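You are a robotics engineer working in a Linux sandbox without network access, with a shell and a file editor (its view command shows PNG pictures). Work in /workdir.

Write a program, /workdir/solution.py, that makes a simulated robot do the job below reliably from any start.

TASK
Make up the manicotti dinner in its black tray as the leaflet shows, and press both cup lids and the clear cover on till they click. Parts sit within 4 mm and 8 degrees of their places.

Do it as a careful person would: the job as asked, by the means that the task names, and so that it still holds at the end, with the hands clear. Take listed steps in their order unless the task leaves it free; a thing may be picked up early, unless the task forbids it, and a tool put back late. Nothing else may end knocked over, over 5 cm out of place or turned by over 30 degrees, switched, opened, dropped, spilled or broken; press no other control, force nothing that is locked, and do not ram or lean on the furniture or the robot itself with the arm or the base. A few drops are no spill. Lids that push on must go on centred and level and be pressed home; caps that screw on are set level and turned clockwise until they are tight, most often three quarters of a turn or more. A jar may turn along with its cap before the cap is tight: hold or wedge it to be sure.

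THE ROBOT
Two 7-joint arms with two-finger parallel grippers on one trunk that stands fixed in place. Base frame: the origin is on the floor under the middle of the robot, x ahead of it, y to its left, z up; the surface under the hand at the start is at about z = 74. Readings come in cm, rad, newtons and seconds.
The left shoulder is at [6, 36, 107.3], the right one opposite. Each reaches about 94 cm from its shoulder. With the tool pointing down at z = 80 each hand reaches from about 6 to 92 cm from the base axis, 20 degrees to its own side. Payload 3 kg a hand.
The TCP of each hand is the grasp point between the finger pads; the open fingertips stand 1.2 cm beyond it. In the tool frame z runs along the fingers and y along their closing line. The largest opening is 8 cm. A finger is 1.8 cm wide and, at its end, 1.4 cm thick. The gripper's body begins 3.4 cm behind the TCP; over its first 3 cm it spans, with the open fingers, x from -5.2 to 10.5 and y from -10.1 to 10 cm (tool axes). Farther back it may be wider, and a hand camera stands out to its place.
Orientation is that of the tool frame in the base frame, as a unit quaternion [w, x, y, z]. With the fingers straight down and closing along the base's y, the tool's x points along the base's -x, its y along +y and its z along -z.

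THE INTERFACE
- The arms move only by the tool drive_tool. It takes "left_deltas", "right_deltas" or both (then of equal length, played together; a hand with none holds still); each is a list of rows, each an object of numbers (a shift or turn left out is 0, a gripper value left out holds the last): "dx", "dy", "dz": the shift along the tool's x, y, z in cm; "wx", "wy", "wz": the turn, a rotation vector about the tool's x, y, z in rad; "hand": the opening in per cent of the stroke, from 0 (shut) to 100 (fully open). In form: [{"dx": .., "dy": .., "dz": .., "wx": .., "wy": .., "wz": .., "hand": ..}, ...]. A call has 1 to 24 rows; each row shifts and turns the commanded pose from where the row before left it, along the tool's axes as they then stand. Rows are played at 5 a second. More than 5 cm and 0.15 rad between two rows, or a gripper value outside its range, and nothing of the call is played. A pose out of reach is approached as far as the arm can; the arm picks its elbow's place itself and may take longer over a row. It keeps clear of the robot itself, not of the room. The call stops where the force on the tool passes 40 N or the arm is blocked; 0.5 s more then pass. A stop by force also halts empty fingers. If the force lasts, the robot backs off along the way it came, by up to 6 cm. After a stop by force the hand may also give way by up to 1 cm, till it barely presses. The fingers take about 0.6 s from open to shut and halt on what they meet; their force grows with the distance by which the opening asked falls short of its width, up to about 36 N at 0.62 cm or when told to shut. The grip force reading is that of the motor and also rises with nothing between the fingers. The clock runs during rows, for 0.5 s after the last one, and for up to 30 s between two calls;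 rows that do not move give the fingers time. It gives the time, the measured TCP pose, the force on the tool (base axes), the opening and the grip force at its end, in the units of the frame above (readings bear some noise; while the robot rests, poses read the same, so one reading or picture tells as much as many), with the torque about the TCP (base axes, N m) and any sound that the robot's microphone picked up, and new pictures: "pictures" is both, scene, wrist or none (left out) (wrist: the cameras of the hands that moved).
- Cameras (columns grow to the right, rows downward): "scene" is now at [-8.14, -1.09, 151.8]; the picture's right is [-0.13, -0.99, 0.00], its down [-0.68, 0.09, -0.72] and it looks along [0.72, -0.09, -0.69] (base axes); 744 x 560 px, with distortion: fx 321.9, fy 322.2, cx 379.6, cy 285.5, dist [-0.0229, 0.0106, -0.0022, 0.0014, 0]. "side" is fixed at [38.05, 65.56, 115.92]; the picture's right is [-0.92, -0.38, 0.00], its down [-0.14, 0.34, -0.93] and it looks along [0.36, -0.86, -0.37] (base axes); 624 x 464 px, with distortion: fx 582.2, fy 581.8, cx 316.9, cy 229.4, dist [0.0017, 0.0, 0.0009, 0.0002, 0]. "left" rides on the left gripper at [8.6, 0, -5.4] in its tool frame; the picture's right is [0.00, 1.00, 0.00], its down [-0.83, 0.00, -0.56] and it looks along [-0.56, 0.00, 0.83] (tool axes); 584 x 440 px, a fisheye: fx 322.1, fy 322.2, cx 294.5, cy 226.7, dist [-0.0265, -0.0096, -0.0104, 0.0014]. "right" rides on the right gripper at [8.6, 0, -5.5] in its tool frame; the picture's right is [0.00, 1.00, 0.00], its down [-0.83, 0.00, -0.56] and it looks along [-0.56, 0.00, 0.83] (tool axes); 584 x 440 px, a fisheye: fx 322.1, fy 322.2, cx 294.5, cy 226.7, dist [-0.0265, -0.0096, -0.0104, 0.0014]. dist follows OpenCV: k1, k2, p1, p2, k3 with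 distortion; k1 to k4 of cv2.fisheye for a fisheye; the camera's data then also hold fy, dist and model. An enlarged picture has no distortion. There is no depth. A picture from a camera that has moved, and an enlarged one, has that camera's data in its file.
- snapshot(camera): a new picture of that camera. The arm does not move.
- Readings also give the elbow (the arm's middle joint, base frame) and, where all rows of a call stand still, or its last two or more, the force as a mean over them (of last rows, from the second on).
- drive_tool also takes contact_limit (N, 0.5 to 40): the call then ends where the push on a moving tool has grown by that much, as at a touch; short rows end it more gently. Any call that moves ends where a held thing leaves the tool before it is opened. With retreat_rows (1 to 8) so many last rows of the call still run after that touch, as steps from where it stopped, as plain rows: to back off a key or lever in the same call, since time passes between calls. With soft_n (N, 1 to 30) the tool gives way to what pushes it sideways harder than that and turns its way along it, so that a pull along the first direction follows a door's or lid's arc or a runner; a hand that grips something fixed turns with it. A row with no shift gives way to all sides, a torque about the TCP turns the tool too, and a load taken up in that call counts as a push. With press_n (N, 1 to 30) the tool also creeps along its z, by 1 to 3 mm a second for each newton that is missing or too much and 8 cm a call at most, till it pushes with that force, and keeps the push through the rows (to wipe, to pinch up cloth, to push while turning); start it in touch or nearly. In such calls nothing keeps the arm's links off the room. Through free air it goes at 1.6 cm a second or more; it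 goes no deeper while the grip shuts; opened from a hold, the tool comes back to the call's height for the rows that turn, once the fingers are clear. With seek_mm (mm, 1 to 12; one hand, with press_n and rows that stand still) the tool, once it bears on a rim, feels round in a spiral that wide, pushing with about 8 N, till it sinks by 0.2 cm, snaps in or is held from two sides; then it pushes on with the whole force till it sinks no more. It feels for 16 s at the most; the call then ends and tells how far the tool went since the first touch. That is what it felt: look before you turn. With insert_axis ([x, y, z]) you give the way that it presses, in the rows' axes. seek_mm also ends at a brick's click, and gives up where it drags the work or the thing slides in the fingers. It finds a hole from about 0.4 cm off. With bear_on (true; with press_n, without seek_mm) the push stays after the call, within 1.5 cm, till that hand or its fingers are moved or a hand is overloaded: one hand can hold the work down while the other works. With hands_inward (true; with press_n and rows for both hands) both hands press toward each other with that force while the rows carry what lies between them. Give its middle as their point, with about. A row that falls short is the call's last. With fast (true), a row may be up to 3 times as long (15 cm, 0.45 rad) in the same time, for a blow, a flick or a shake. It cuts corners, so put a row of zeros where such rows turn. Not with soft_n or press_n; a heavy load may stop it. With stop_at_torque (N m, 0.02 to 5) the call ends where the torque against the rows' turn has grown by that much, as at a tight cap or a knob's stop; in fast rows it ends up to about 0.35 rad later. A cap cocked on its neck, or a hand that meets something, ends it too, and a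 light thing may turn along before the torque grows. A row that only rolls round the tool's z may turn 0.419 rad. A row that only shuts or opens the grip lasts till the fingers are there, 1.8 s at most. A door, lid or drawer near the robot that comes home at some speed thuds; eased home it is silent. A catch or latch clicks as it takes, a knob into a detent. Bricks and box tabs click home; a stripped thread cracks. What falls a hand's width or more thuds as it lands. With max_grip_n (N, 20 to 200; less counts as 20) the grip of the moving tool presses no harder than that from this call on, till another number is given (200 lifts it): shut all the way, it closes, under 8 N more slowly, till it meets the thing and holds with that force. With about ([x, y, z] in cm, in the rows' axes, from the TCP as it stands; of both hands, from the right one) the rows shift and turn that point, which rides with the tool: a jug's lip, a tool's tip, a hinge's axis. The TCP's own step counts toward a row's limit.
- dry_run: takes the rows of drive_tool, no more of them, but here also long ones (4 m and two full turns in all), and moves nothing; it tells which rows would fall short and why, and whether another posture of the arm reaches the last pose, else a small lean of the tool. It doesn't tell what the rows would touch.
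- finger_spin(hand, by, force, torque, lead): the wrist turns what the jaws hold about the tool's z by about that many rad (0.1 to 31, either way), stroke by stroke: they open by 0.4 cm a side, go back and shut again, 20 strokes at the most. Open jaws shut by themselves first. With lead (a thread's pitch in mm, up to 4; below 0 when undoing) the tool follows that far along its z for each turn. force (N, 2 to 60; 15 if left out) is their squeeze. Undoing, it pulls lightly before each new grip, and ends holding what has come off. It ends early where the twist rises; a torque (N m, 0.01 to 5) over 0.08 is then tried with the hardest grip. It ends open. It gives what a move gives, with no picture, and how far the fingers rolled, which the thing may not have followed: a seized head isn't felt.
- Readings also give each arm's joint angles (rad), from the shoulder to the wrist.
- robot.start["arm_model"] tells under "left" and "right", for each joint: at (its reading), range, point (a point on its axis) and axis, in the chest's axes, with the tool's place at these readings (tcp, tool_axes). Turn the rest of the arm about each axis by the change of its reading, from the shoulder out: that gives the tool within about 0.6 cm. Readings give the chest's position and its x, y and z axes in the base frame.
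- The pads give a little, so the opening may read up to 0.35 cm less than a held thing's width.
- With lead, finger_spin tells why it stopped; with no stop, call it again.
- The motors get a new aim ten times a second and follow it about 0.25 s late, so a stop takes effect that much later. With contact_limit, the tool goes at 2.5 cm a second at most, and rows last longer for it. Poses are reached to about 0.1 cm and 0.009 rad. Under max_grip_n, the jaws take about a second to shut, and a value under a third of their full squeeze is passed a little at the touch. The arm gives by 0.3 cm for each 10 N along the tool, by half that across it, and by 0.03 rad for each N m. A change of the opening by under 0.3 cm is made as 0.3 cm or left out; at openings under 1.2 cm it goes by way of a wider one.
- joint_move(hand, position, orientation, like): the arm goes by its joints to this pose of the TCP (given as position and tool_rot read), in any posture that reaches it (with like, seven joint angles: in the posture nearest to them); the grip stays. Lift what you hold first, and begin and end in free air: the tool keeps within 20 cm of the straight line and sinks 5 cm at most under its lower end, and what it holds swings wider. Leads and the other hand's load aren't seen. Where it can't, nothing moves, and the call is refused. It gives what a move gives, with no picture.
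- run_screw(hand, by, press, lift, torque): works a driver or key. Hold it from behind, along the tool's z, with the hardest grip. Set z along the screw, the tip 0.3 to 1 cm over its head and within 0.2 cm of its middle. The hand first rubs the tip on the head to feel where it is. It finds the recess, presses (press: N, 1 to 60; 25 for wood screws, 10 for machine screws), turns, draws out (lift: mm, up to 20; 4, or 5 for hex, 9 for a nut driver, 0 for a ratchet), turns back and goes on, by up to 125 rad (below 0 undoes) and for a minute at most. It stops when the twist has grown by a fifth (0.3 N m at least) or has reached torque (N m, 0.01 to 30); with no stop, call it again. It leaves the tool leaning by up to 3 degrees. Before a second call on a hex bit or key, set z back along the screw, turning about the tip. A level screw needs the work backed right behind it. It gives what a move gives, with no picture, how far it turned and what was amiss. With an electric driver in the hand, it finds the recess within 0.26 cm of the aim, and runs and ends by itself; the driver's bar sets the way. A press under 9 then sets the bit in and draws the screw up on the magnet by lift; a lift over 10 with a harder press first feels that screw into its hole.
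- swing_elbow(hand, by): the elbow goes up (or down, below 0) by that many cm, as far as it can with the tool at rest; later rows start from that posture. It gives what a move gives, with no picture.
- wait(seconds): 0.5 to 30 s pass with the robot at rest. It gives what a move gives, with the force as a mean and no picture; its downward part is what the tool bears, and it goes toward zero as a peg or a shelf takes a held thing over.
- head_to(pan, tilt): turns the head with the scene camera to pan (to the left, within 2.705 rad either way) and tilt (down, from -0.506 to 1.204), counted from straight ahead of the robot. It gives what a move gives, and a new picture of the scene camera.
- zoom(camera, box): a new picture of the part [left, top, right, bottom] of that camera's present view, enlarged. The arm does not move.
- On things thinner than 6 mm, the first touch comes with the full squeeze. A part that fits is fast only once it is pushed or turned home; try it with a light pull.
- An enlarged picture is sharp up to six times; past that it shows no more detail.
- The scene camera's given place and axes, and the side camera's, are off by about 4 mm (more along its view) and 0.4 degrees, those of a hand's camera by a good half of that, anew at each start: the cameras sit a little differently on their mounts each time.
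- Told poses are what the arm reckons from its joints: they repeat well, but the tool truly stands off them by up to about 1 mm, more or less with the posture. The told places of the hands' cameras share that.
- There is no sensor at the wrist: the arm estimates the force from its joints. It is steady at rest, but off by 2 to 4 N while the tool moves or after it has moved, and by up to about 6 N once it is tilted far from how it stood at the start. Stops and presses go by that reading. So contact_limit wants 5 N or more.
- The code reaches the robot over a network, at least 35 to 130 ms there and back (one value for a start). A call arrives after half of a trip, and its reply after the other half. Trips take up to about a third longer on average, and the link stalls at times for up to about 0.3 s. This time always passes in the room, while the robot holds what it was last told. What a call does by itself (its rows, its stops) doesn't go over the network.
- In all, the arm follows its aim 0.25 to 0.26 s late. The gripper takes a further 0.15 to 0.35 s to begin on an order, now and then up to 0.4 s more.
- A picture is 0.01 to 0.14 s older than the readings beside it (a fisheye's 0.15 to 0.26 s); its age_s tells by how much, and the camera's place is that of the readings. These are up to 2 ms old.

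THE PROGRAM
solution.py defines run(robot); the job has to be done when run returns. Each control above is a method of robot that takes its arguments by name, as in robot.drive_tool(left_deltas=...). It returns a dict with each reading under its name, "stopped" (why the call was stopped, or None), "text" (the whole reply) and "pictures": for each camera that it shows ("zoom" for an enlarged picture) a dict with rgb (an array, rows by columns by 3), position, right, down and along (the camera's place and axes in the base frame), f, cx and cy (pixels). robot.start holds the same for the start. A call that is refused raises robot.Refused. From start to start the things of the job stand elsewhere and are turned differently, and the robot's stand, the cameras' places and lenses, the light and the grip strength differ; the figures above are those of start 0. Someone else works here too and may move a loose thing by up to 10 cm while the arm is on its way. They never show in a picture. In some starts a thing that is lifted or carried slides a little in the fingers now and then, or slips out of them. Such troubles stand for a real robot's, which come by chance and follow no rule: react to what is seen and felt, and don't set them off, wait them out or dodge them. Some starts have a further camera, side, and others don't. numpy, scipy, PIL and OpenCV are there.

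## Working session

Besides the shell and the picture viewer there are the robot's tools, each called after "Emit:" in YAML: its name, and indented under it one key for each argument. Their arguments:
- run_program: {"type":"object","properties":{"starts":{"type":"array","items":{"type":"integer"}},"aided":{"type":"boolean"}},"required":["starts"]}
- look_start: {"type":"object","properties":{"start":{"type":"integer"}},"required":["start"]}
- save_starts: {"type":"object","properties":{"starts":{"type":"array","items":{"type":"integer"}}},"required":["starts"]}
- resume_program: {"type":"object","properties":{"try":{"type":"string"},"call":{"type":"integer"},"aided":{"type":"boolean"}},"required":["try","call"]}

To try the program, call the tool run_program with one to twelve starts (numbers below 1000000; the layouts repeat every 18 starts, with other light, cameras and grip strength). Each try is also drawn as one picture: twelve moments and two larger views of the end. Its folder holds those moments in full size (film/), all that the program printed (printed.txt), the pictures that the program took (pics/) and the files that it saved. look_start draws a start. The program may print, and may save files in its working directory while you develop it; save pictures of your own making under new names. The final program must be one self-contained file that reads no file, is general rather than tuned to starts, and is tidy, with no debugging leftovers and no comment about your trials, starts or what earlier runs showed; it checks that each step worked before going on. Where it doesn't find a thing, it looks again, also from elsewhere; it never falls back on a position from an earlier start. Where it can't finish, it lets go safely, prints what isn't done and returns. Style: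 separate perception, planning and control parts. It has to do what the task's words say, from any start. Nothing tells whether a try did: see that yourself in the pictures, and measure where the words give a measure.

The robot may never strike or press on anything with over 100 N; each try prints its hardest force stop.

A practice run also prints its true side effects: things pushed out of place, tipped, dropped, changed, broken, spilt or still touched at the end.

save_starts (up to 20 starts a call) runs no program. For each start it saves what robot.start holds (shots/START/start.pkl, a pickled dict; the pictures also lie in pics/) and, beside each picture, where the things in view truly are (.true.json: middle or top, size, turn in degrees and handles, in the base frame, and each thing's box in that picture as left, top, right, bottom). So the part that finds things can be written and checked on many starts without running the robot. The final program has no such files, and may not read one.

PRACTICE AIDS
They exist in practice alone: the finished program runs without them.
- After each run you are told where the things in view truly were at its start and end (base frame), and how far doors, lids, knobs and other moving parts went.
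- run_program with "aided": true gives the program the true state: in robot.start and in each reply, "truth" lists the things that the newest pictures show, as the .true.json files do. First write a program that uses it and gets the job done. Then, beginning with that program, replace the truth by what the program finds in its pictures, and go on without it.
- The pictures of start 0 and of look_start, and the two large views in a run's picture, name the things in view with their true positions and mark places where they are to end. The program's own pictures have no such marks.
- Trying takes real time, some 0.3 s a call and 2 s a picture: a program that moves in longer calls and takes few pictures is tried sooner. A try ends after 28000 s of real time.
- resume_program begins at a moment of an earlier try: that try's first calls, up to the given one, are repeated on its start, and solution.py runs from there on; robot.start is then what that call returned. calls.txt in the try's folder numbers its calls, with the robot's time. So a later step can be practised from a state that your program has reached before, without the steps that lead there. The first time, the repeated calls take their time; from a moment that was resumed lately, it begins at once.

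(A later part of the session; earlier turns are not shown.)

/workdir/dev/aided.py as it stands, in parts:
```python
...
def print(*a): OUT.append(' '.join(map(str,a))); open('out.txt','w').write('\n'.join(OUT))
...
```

Emit:
run_program:
  starts: [76,77,78,79,80,81]

```text
start 76: the program ran to its end; ended at 605 s after 383 calls; force stops 0; side effects: none; picture: runs/051_start76/film.png
truly, at the start (base frame, cm): frozen cheese manicotti middle [80.1, 26.9, 76.6], turned -89.0 degrees; frozen spinach manicotti middle [79.8, 16.5, 76.6], turned -96.0 degrees; frozen cheese manicotti middle [80.0, 21.7, 76.6], turned -90.0 degrees; frozen spinach manicotti middle [79.6, 11.3, 76.6], turned -94.0 degrees; frozen meatball middle [68.8, 26.2, 76.9], turned -92.0 degrees; frozen meatball middle [69.2, 19.4, 76.9], turned -42.0 degrees; frozen meatball middle [68.4, 12.7, 76.9], turned 8.0 degrees; marinara portion cup middle [60.4, 24.5, 77.0], turned -92.0 degrees; pesto portion cup middle [60.1, 14.9, 77.0], turned -92.0 degrees; portion cup lid middle [63.2, -8.7, 74.5], turned -89.0 degrees; portion cup lid middle [62.0, -26.3, 74.5], turned -123.0 degrees; dome cover middle [74.9, -48.6, 76.6], turned -20.0 degrees; prep board middle [72.1, 19.3, 74.6], turned -92.0 degrees; dinner tray middle [77.6, -14.0, 75.3], turned -90.0 degrees
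truly, at the end (base frame, cm): frozen cheese manicotti middle [80.2, -3.7, 75.8], turned -90.0 degrees; frozen spinach manicotti middle [80.3, -8.3, 75.8], turned -90.0 degrees; frozen cheese manicotti middle [80.2, -12.9, 75.8], turned -90.0 degrees; frozen spinach manicotti middle [80.3, -17.4, 75.8], turned -90.0 degrees; frozen meatball middle [72.3, -4.4, 76.1], turned -122.0 degrees; frozen meatball middle [72.3, -10.5, 76.1], turned -26.0 degrees; frozen meatball middle [72.3, -16.6, 76.1], turned 21.0 degrees; marinara portion cup middle [81.7, -23.3, 76.2], turned -93.0 degrees; pesto portion cup middle [73.5, -23.3, 76.2], turned -106.0 degrees; portion cup lid middle [73.5, -23.3, 77.9], turned -73.0 degrees; portion cup lid middle [81.7, -23.3, 77.9], turned -108.0 degrees; dome cover middle [77.7, -13.9, 78.6], turned -90.0 degrees
The dinner is made up; lids and cover clicked home.

start 77: the program ran to its end; ended at 613 s after 400 calls; force stops 0; side effects: none; picture: runs/051_start77/film.png
truly, at the start (base frame, cm): frozen cheese manicotti middle [84.8, 27.8, 76.6], turned -79.0 degrees; frozen spinach manicotti middle [86.2, 17.5, 76.6], turned -86.0 degrees; frozen cheese manicotti middle [85.5, 22.7, 76.6], turned -80.0 degrees; frozen spinach manicotti middle [87.0, 12.4, 76.6], turned -84.0 degrees; frozen meatball middle [73.7, 25.2, 76.9], turned -82.0 degrees; frozen meatball middle [75.3, 18.6, 76.9], turned -32.0 degrees; frozen meatball middle [75.7, 11.8, 76.9], turned 18.0 degrees; marinara portion cup middle [65.8, 22.1, 77.0], turned -82.0 degrees; pesto portion cup middle [67.2, 12.6, 77.0], turned -82.0 degrees; portion cup lid middle [59.5, -7.6, 74.5], turned -93.0 degrees; portion cup lid middle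 [61.6, -27.2, 74.5], turned -119.0 degrees; dome cover middle [77.4, -46.2, 76.6], turned 3.0 degrees; dinner tray middle [77.6, -14.0, 75.3], turned -90.0 degrees; prep board middle [78.2, 19.0, 74.6], turned -82.0 degrees
truly, at the end (base frame, cm): frozen cheese manicotti middle [80.2, -3.8, 75.8], turned -90.0 degrees; frozen spinach manicotti middle [80.2, -8.3, 75.8], turned -90.0 degrees; frozen cheese manicotti middle [80.3, -12.9, 75.8], turned -90.0 degrees; frozen spinach manicotti middle [80.2, -17.5, 75.8], turned -90.0 degrees; frozen meatball middle [72.3, -4.4, 76.1], turned -112.0 degrees; frozen meatball middle [72.3, -10.5, 76.1], turned -18.0 degrees; frozen meatball middle [72.3, -16.6, 76.1], turned 18.0 degrees; marinara portion cup middle [81.8, -23.3, 76.2], turned -111.0 degrees; pesto portion cup middle [73.6, -23.3, 76.2], turned -96.0 degrees; portion cup lid middle [73.6, -23.3, 77.9], turned -77.0 degrees; portion cup lid middle [81.8, -23.3, 77.9], turned -104.0 degrees; dome cover middle [77.7, -13.9, 78.6], turned -90.0 degrees
The dinner is made up; lids and cover clicked home.

start 78: the program ran to its end; ended at 631 s after 405 calls; force stops 0; side effects: none; picture: runs/051_start78/film.png
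truly, at the start (base frame, cm): frozen cheese manicotti middle [83.0, 29.9, 76.6], turned -71.0 degrees; frozen spinach manicotti middle [85.8, 19.9, 76.6], turned -78.0 degrees; frozen cheese manicotti middle [84.4, 24.9, 76.6], turned -72.0 degrees; frozen spinach manicotti middle [87.2, 14.9, 76.6], turned -76.0 degrees; frozen meatball middle [72.4, 25.9, 76.9], turned -74.0 degrees; frozen meatball middle [74.8, 19.5, 76.9], turned -24.0 degrees; frozen meatball middle [76.1, 12.8, 76.9], turned 26.0 degrees; marinara portion cup middle [64.9, 21.7, 77.0], turned -74.0 degrees; pesto portion cup middle [67.5, 12.5, 77.0], turned -74.0 degrees; portion cup lid middle [60.8, -7.1, 74.5], turned -60.0 degrees; portion cup lid middle [62.3, -24.0, 74.5], turned -92.0 degrees; dome cover middle [73.0, -44.9, 76.6], turned -7.0 degrees; dinner tray middle [77.6, -14.0, 75.3], turned -90.0 degrees; prep board middle [77.6, 20.3, 74.6], turned -74.0 degrees
truly, at the end (base frame, cm): frozen cheese manicotti middle [80.2, -12.9, 75.8], turned -90.0 degrees; frozen spinach manicotti middle [80.2, -8.2, 75.8], turned -90.0 degrees; frozen cheese manicotti middle [80.3, -3.8, 75.8], turned -91.0 degrees; frozen spinach manicotti middle [80.2, -17.6, 75.8], turned -90.0 degrees; frozen meatball middle [72.3, -4.5, 76.1], turned -90.0 degrees; frozen meatball middle [72.3, -10.6, 76.1], turned -24.0 degrees; frozen meatball middle [72.3, -16.7, 76.2], turned 24.0 degrees; marinara portion cup middle [81.9, -23.4, 76.2], turned -104.0 degrees; pesto portion cup middle [73.7, -23.4, 76.2], turned -89.0 degrees; portion cup lid middle [73.7, -23.4, 77.9], turned -43.0 degrees; portion cup lid middle [81.9, -23.4, 77.9], turned -78.0 degrees; dome cover middle [77.7, -14.0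, 78.6], turned -90.0 degrees
The dinner is made up; lids and cover clicked home.

start 79: the program ran to its end; ended at 583 s after 360 calls; force stops 0; side effects: none; picture: runs/051_start79/film.png
truly, at the start (base frame, cm): frozen cheese manicotti middle [82.1, 24.5, 76.6], turned -95.0 degrees; frozen spinach manicotti middle [80.6, 14.2, 76.6], turned -102.0 degrees; frozen cheese manicotti middle [81.4, 19.3, 76.6], turned -96.0 degrees; frozen spinach manicotti middle [79.9, 9.0, 76.6], turned -100.0 degrees; frozen meatball middle [70.8, 25.1, 76.9], turned -98.0 degrees; frozen meatball middle [70.4, 18.3, 76.9], turned -48.0 degrees; frozen meatball middle [68.9, 11.6, 76.9], turned 2.0 degrees; marinara portion cup middle [62.3, 24.3, 77.0], turned -98.0 degrees; pesto portion cup middle [60.9, 14.8, 77.0], turned -98.0 degrees; portion cup lid middle [61.1, -13.9, 74.5], turned -80.0 degrees; portion cup lid middle [61.8, -25.3, 74.5], turned -88.0 degrees; dome cover middle [80.0, -47.2, 76.6], turned 21.0 degrees; prep board middle [73.3, 17.9, 74.6], turned -98.0 degrees; dinner tray middle [77.6, -14.0, 75.3], turned -90.0 degrees
truly, at the end (base frame, cm): frozen cheese manicotti middle [80.2, -3.8, 75.8], turned -90.0 degrees; frozen spinach manicotti middle [80.0, -8.2, 75.8], turned -90.0 degrees; frozen cheese manicotti middle [80.1, -12.9, 75.8], turned -89.0 degrees; frozen spinach manicotti middle [80.1, -17.5, 75.8], turned -90.0 degrees; frozen meatball middle [72.1, -4.4, 76.1], turned -114.0 degrees; frozen meatball middle [72.1, -10.5, 76.1], turned -63.0 degrees; frozen meatball middle [72.1, -16.6, 76.1], turned 17.0 degrees; marinara portion cup middle [81.7, -23.3, 76.2], turned -127.0 degrees; pesto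 portion cup middle [73.5, -23.3, 76.2], turned -113.0 degrees; portion cup lid middle [73.5, -23.3, 77.9], turned -65.0 degrees; portion cup lid middle [81.7, -23.3, 77.9], turned -61.0 degrees; dome cover middle [77.5, -13.9, 78.6], turned -90.0 degrees
The dinner is made up; lids and cover clicked home.

start 80: the program ran to its end; ended at 591 s after 383 calls; force stops 0; side effects: none; picture: runs/051_start80/film.png
truly, at the start (base frame, cm): frozen cheese manicotti middle [82.0, 26.4, 76.6], turned -89.0 degrees; frozen spinach manicotti middle [81.7, 16.0, 76.6], turned -96.0 degrees; frozen cheese manicotti middle [81.8, 21.2, 76.6], turned -90.0 degrees; frozen spinach manicotti middle [81.5, 10.8, 76.6], turned -94.0 degrees; frozen meatball middle [70.7, 25.7, 76.9], turned -92.0 degrees; frozen meatball middle [71.1, 18.9, 76.9], turned -42.0 degrees; frozen meatball middle [70.3, 12.1, 76.9], turned 8.0 degrees; marinara portion cup middle [62.3, 23.9, 77.0], turned -92.0 degrees; pesto portion cup middle [62.0, 14.3, 77.0], turned -92.0 degrees; portion cup lid middle [61.8, -14.4, 74.5], turned -97.0 degrees; portion cup lid middle [60.8, -25.0, 74.5], turned -97.0 degrees; dome cover middle [81.8, -45.7, 76.6], turned 13.0 degrees; dinner tray middle [77.6, -14.0, 75.3], turned -90.0 degrees; prep board middle [74.0, 18.8, 74.6], turned -92.0 degrees
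truly, at the end (base frame, cm): frozen cheese manicotti middle [80.2, -3.8, 75.8], turned -90.0 degrees; frozen spinach manicotti middle [80.2, -8.4, 75.8], turned -90.0 degrees; frozen cheese manicotti middle [80.2, -12.9, 75.8], turned -90.0 degrees; frozen spinach manicotti middle [80.2, -17.4, 75.8], turned -90.0 degrees; frozen meatball middle [72.3, -4.4, 76.1], turned -107.0 degrees; frozen meatball middle [72.3, -10.6, 76.1], turned -62.0 degrees; frozen meatball middle [72.3, -16.7, 76.1], turned 8.0 degrees; marinara portion cup middle [81.9, -23.3, 76.2], turned -122.0 degrees; pesto portion cup middle [73.6, -23.3, 76.2], turned -106.0 degrees; portion cup lid middle [73.6, -23.3, 77.9], turned -82.0 degrees; portion cup lid middle [81.9, -23.3, 77.9], turned -82.0 degrees; dome cover middle [77.7, -13.9, 78.6], turned -90.0 degrees
The dinner is made up; lids and cover clicked home.

start 81: the program ran to its end; ended at 602 s after 376 calls; force stops 0; side effects: none; picture: runs/051_start81/film.png
truly, at the start (base frame, cm): frozen cheese manicotti middle [83.8, 26.0, 76.6], turned -86.0 degrees; frozen spinach manicotti middle [84.1, 15.6, 76.6], turned -93.0 degrees; frozen cheese manicotti middle [84.0, 20.8, 76.6], turned -87.0 degrees; frozen spinach manicotti middle [84.2, 10.4, 76.6], turned -91.0 degrees; frozen meatball middle [72.6, 24.7, 76.9], turned -89.0 degrees; frozen meatball middle [73.3, 17.9, 76.9], turned -39.0 degrees; frozen meatball middle [72.9, 11.1, 76.9], turned 11.0 degrees; marinara portion cup middle [64.3, 22.5, 77.0], turned -89.0 degrees; pesto portion cup middle [64.6, 12.9, 77.0], turned -89.0 degrees; portion cup lid middle [60.9, -10.0, 74.5], turned -103.0 degrees; portion cup lid middle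 [61.5, -26.0, 74.5], turned -69.0 degrees; dome cover middle [79.7, -48.9, 76.6], turned -14.0 degrees; prep board middle [76.2, 18.0, 74.6], turned -89.0 degrees; dinner tray middle [77.6, -14.0, 75.3], turned -90.0 degrees
truly, at the end (base frame, cm): frozen cheese manicotti middle [80.2, -12.9, 75.8], turned -90.0 degrees; frozen spinach manicotti middle [80.2, -8.4, 75.8], turned -90.0 degrees; frozen cheese manicotti middle [80.2, -3.8, 75.8], turned -90.0 degrees; frozen spinach manicotti middle [80.2, -17.5, 75.8], turned -90.0 degrees; frozen meatball middle [72.3, -4.4, 76.1], turned -106.0 degrees; frozen meatball middle [72.3, -10.5, 76.2], turned -51.0 degrees; frozen meatball middle [72.3, -16.6, 76.2], turned -7.0 degrees; marinara portion cup middle [81.9, -23.4, 76.2], turned -103.0 degrees; pesto portion cup middle [73.6, -23.3, 76.2], turned -102.0 degrees; portion cup lid middle [73.6, -23.3, 77.9], turned -87.0 degrees; portion cup lid middle [81.9, -23.4, 77.9], turned -54.0 degrees; dome cover middle [77.7, -13.9, 78.6], turned -90.0 degrees
The dinner is made up; lids and cover clicked home.
```

View /workdir/runs/050_start71/film.png

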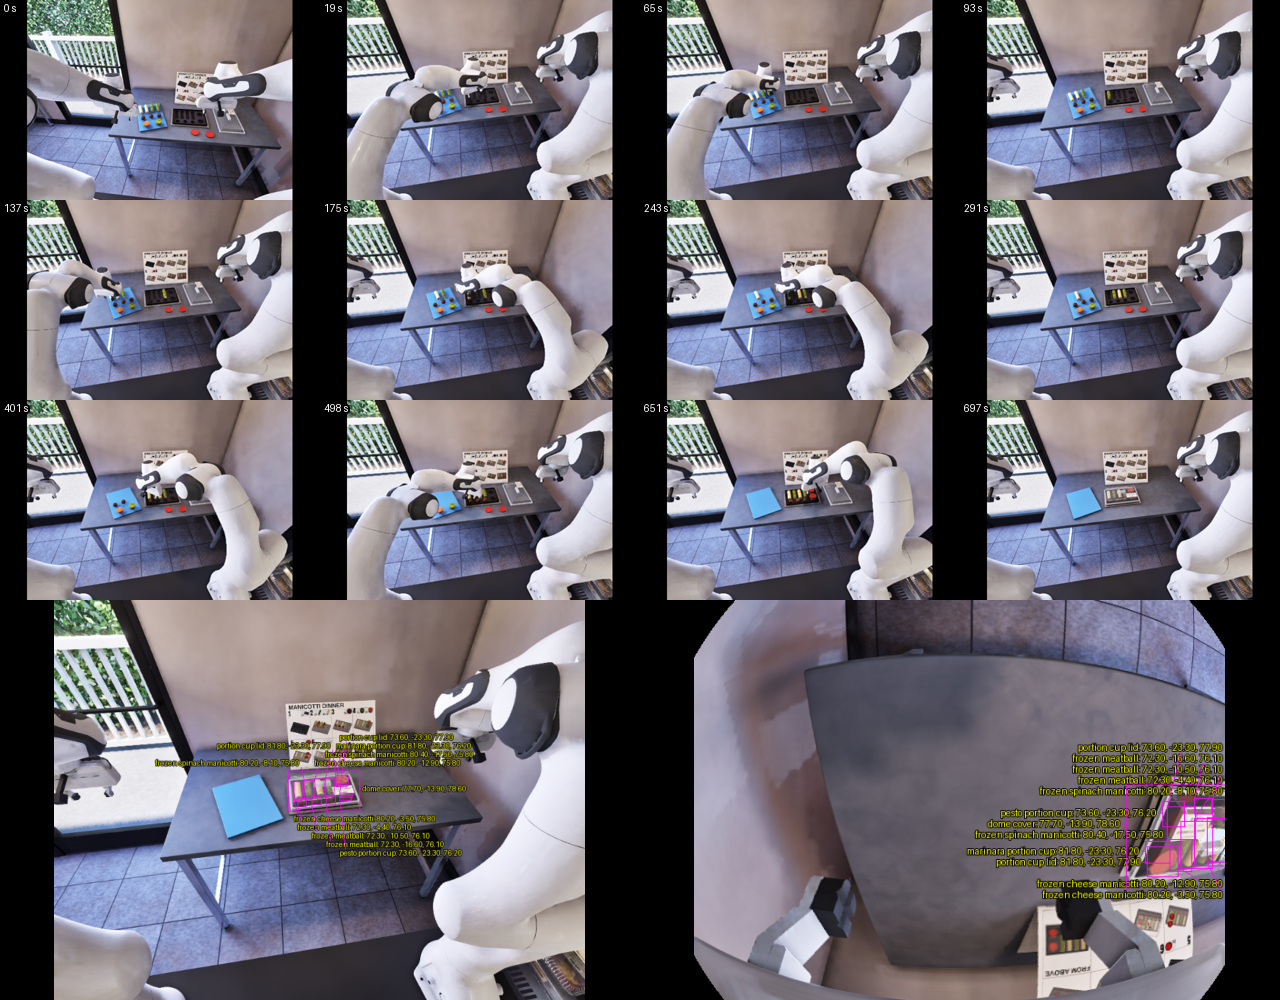

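```bash
cd /workdir; md5sum solution.py runs/049_start64/solution.py runs/051_start81/solution.py; python - <<'E'
import glob,cv2,numpy as np
T=[]
for r in ('050_start72','050_start70','050_start71','050_start73','050_start74','051_start76'):
    f=sorted(glob.glob(f'/workdir/runs/{r}/pics/*zoom*.png'))[1]
    im=cv2.imread(f); h,w=im.shape[:2]; im=cv2.resize(im[:int(h*0.5),int(w*0.35):],(640,370),interpolation=cv2.INTER_CUBIC)
    cv2.putText(im,r[4:],(5,360),0,0.7,(0,255,255),2); T.append(im)
cv2.imwrite('/workdir/v/leaflets_last.png',np.vstack([np.hstack(T[i:i+2]) for i in (0,2,4)]))
E
```

```text
440d8583a23b2b6b07cf42cd9ea09df7  solution.py
440d8583a23b2b6b07cf42cd9ea09df7  runs/049_start64/solution.py
440d8583a23b2b6b07cf42cd9ea09df7  runs/051_start81/solution.py
```

View /workdir/v/leaflets_last.png

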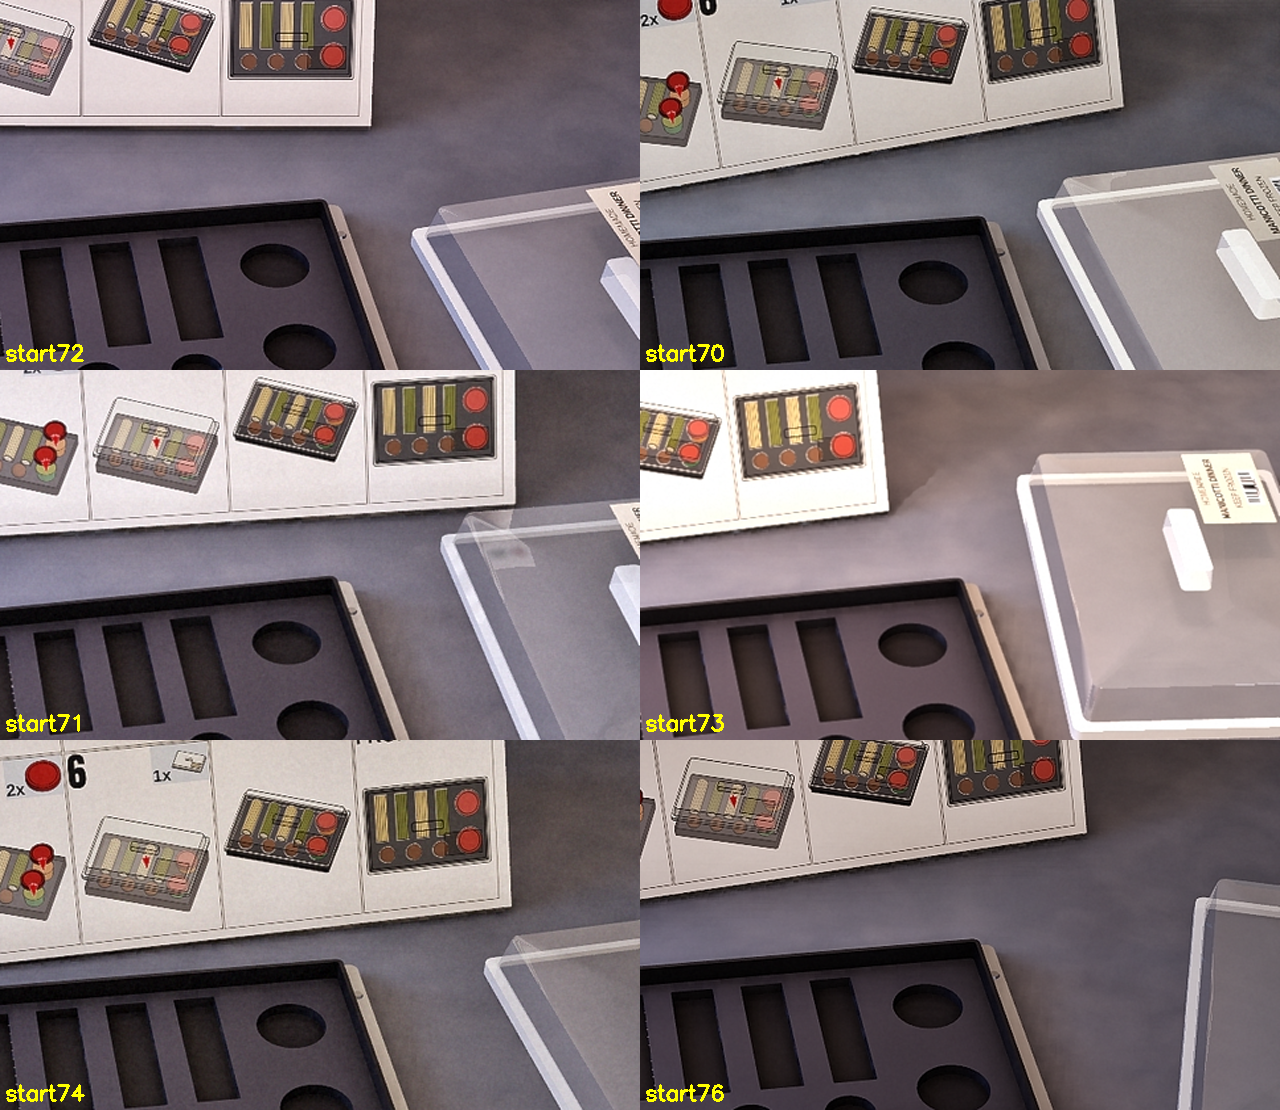

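```bash
cd /workdir && md5sum solution.py dev/backup/solution_049.py && wc -l solution.py && python3 -c "import ast;ast.parse(open('solution.py').read());print('parses')"
```

```text
440d8583a23b2b6b07cf42cd9ea09df7  solution.py
440d8583a23b2b6b07cf42cd9ea09df7  dev/backup/solution_049.py
1858 solution.py
parses
```

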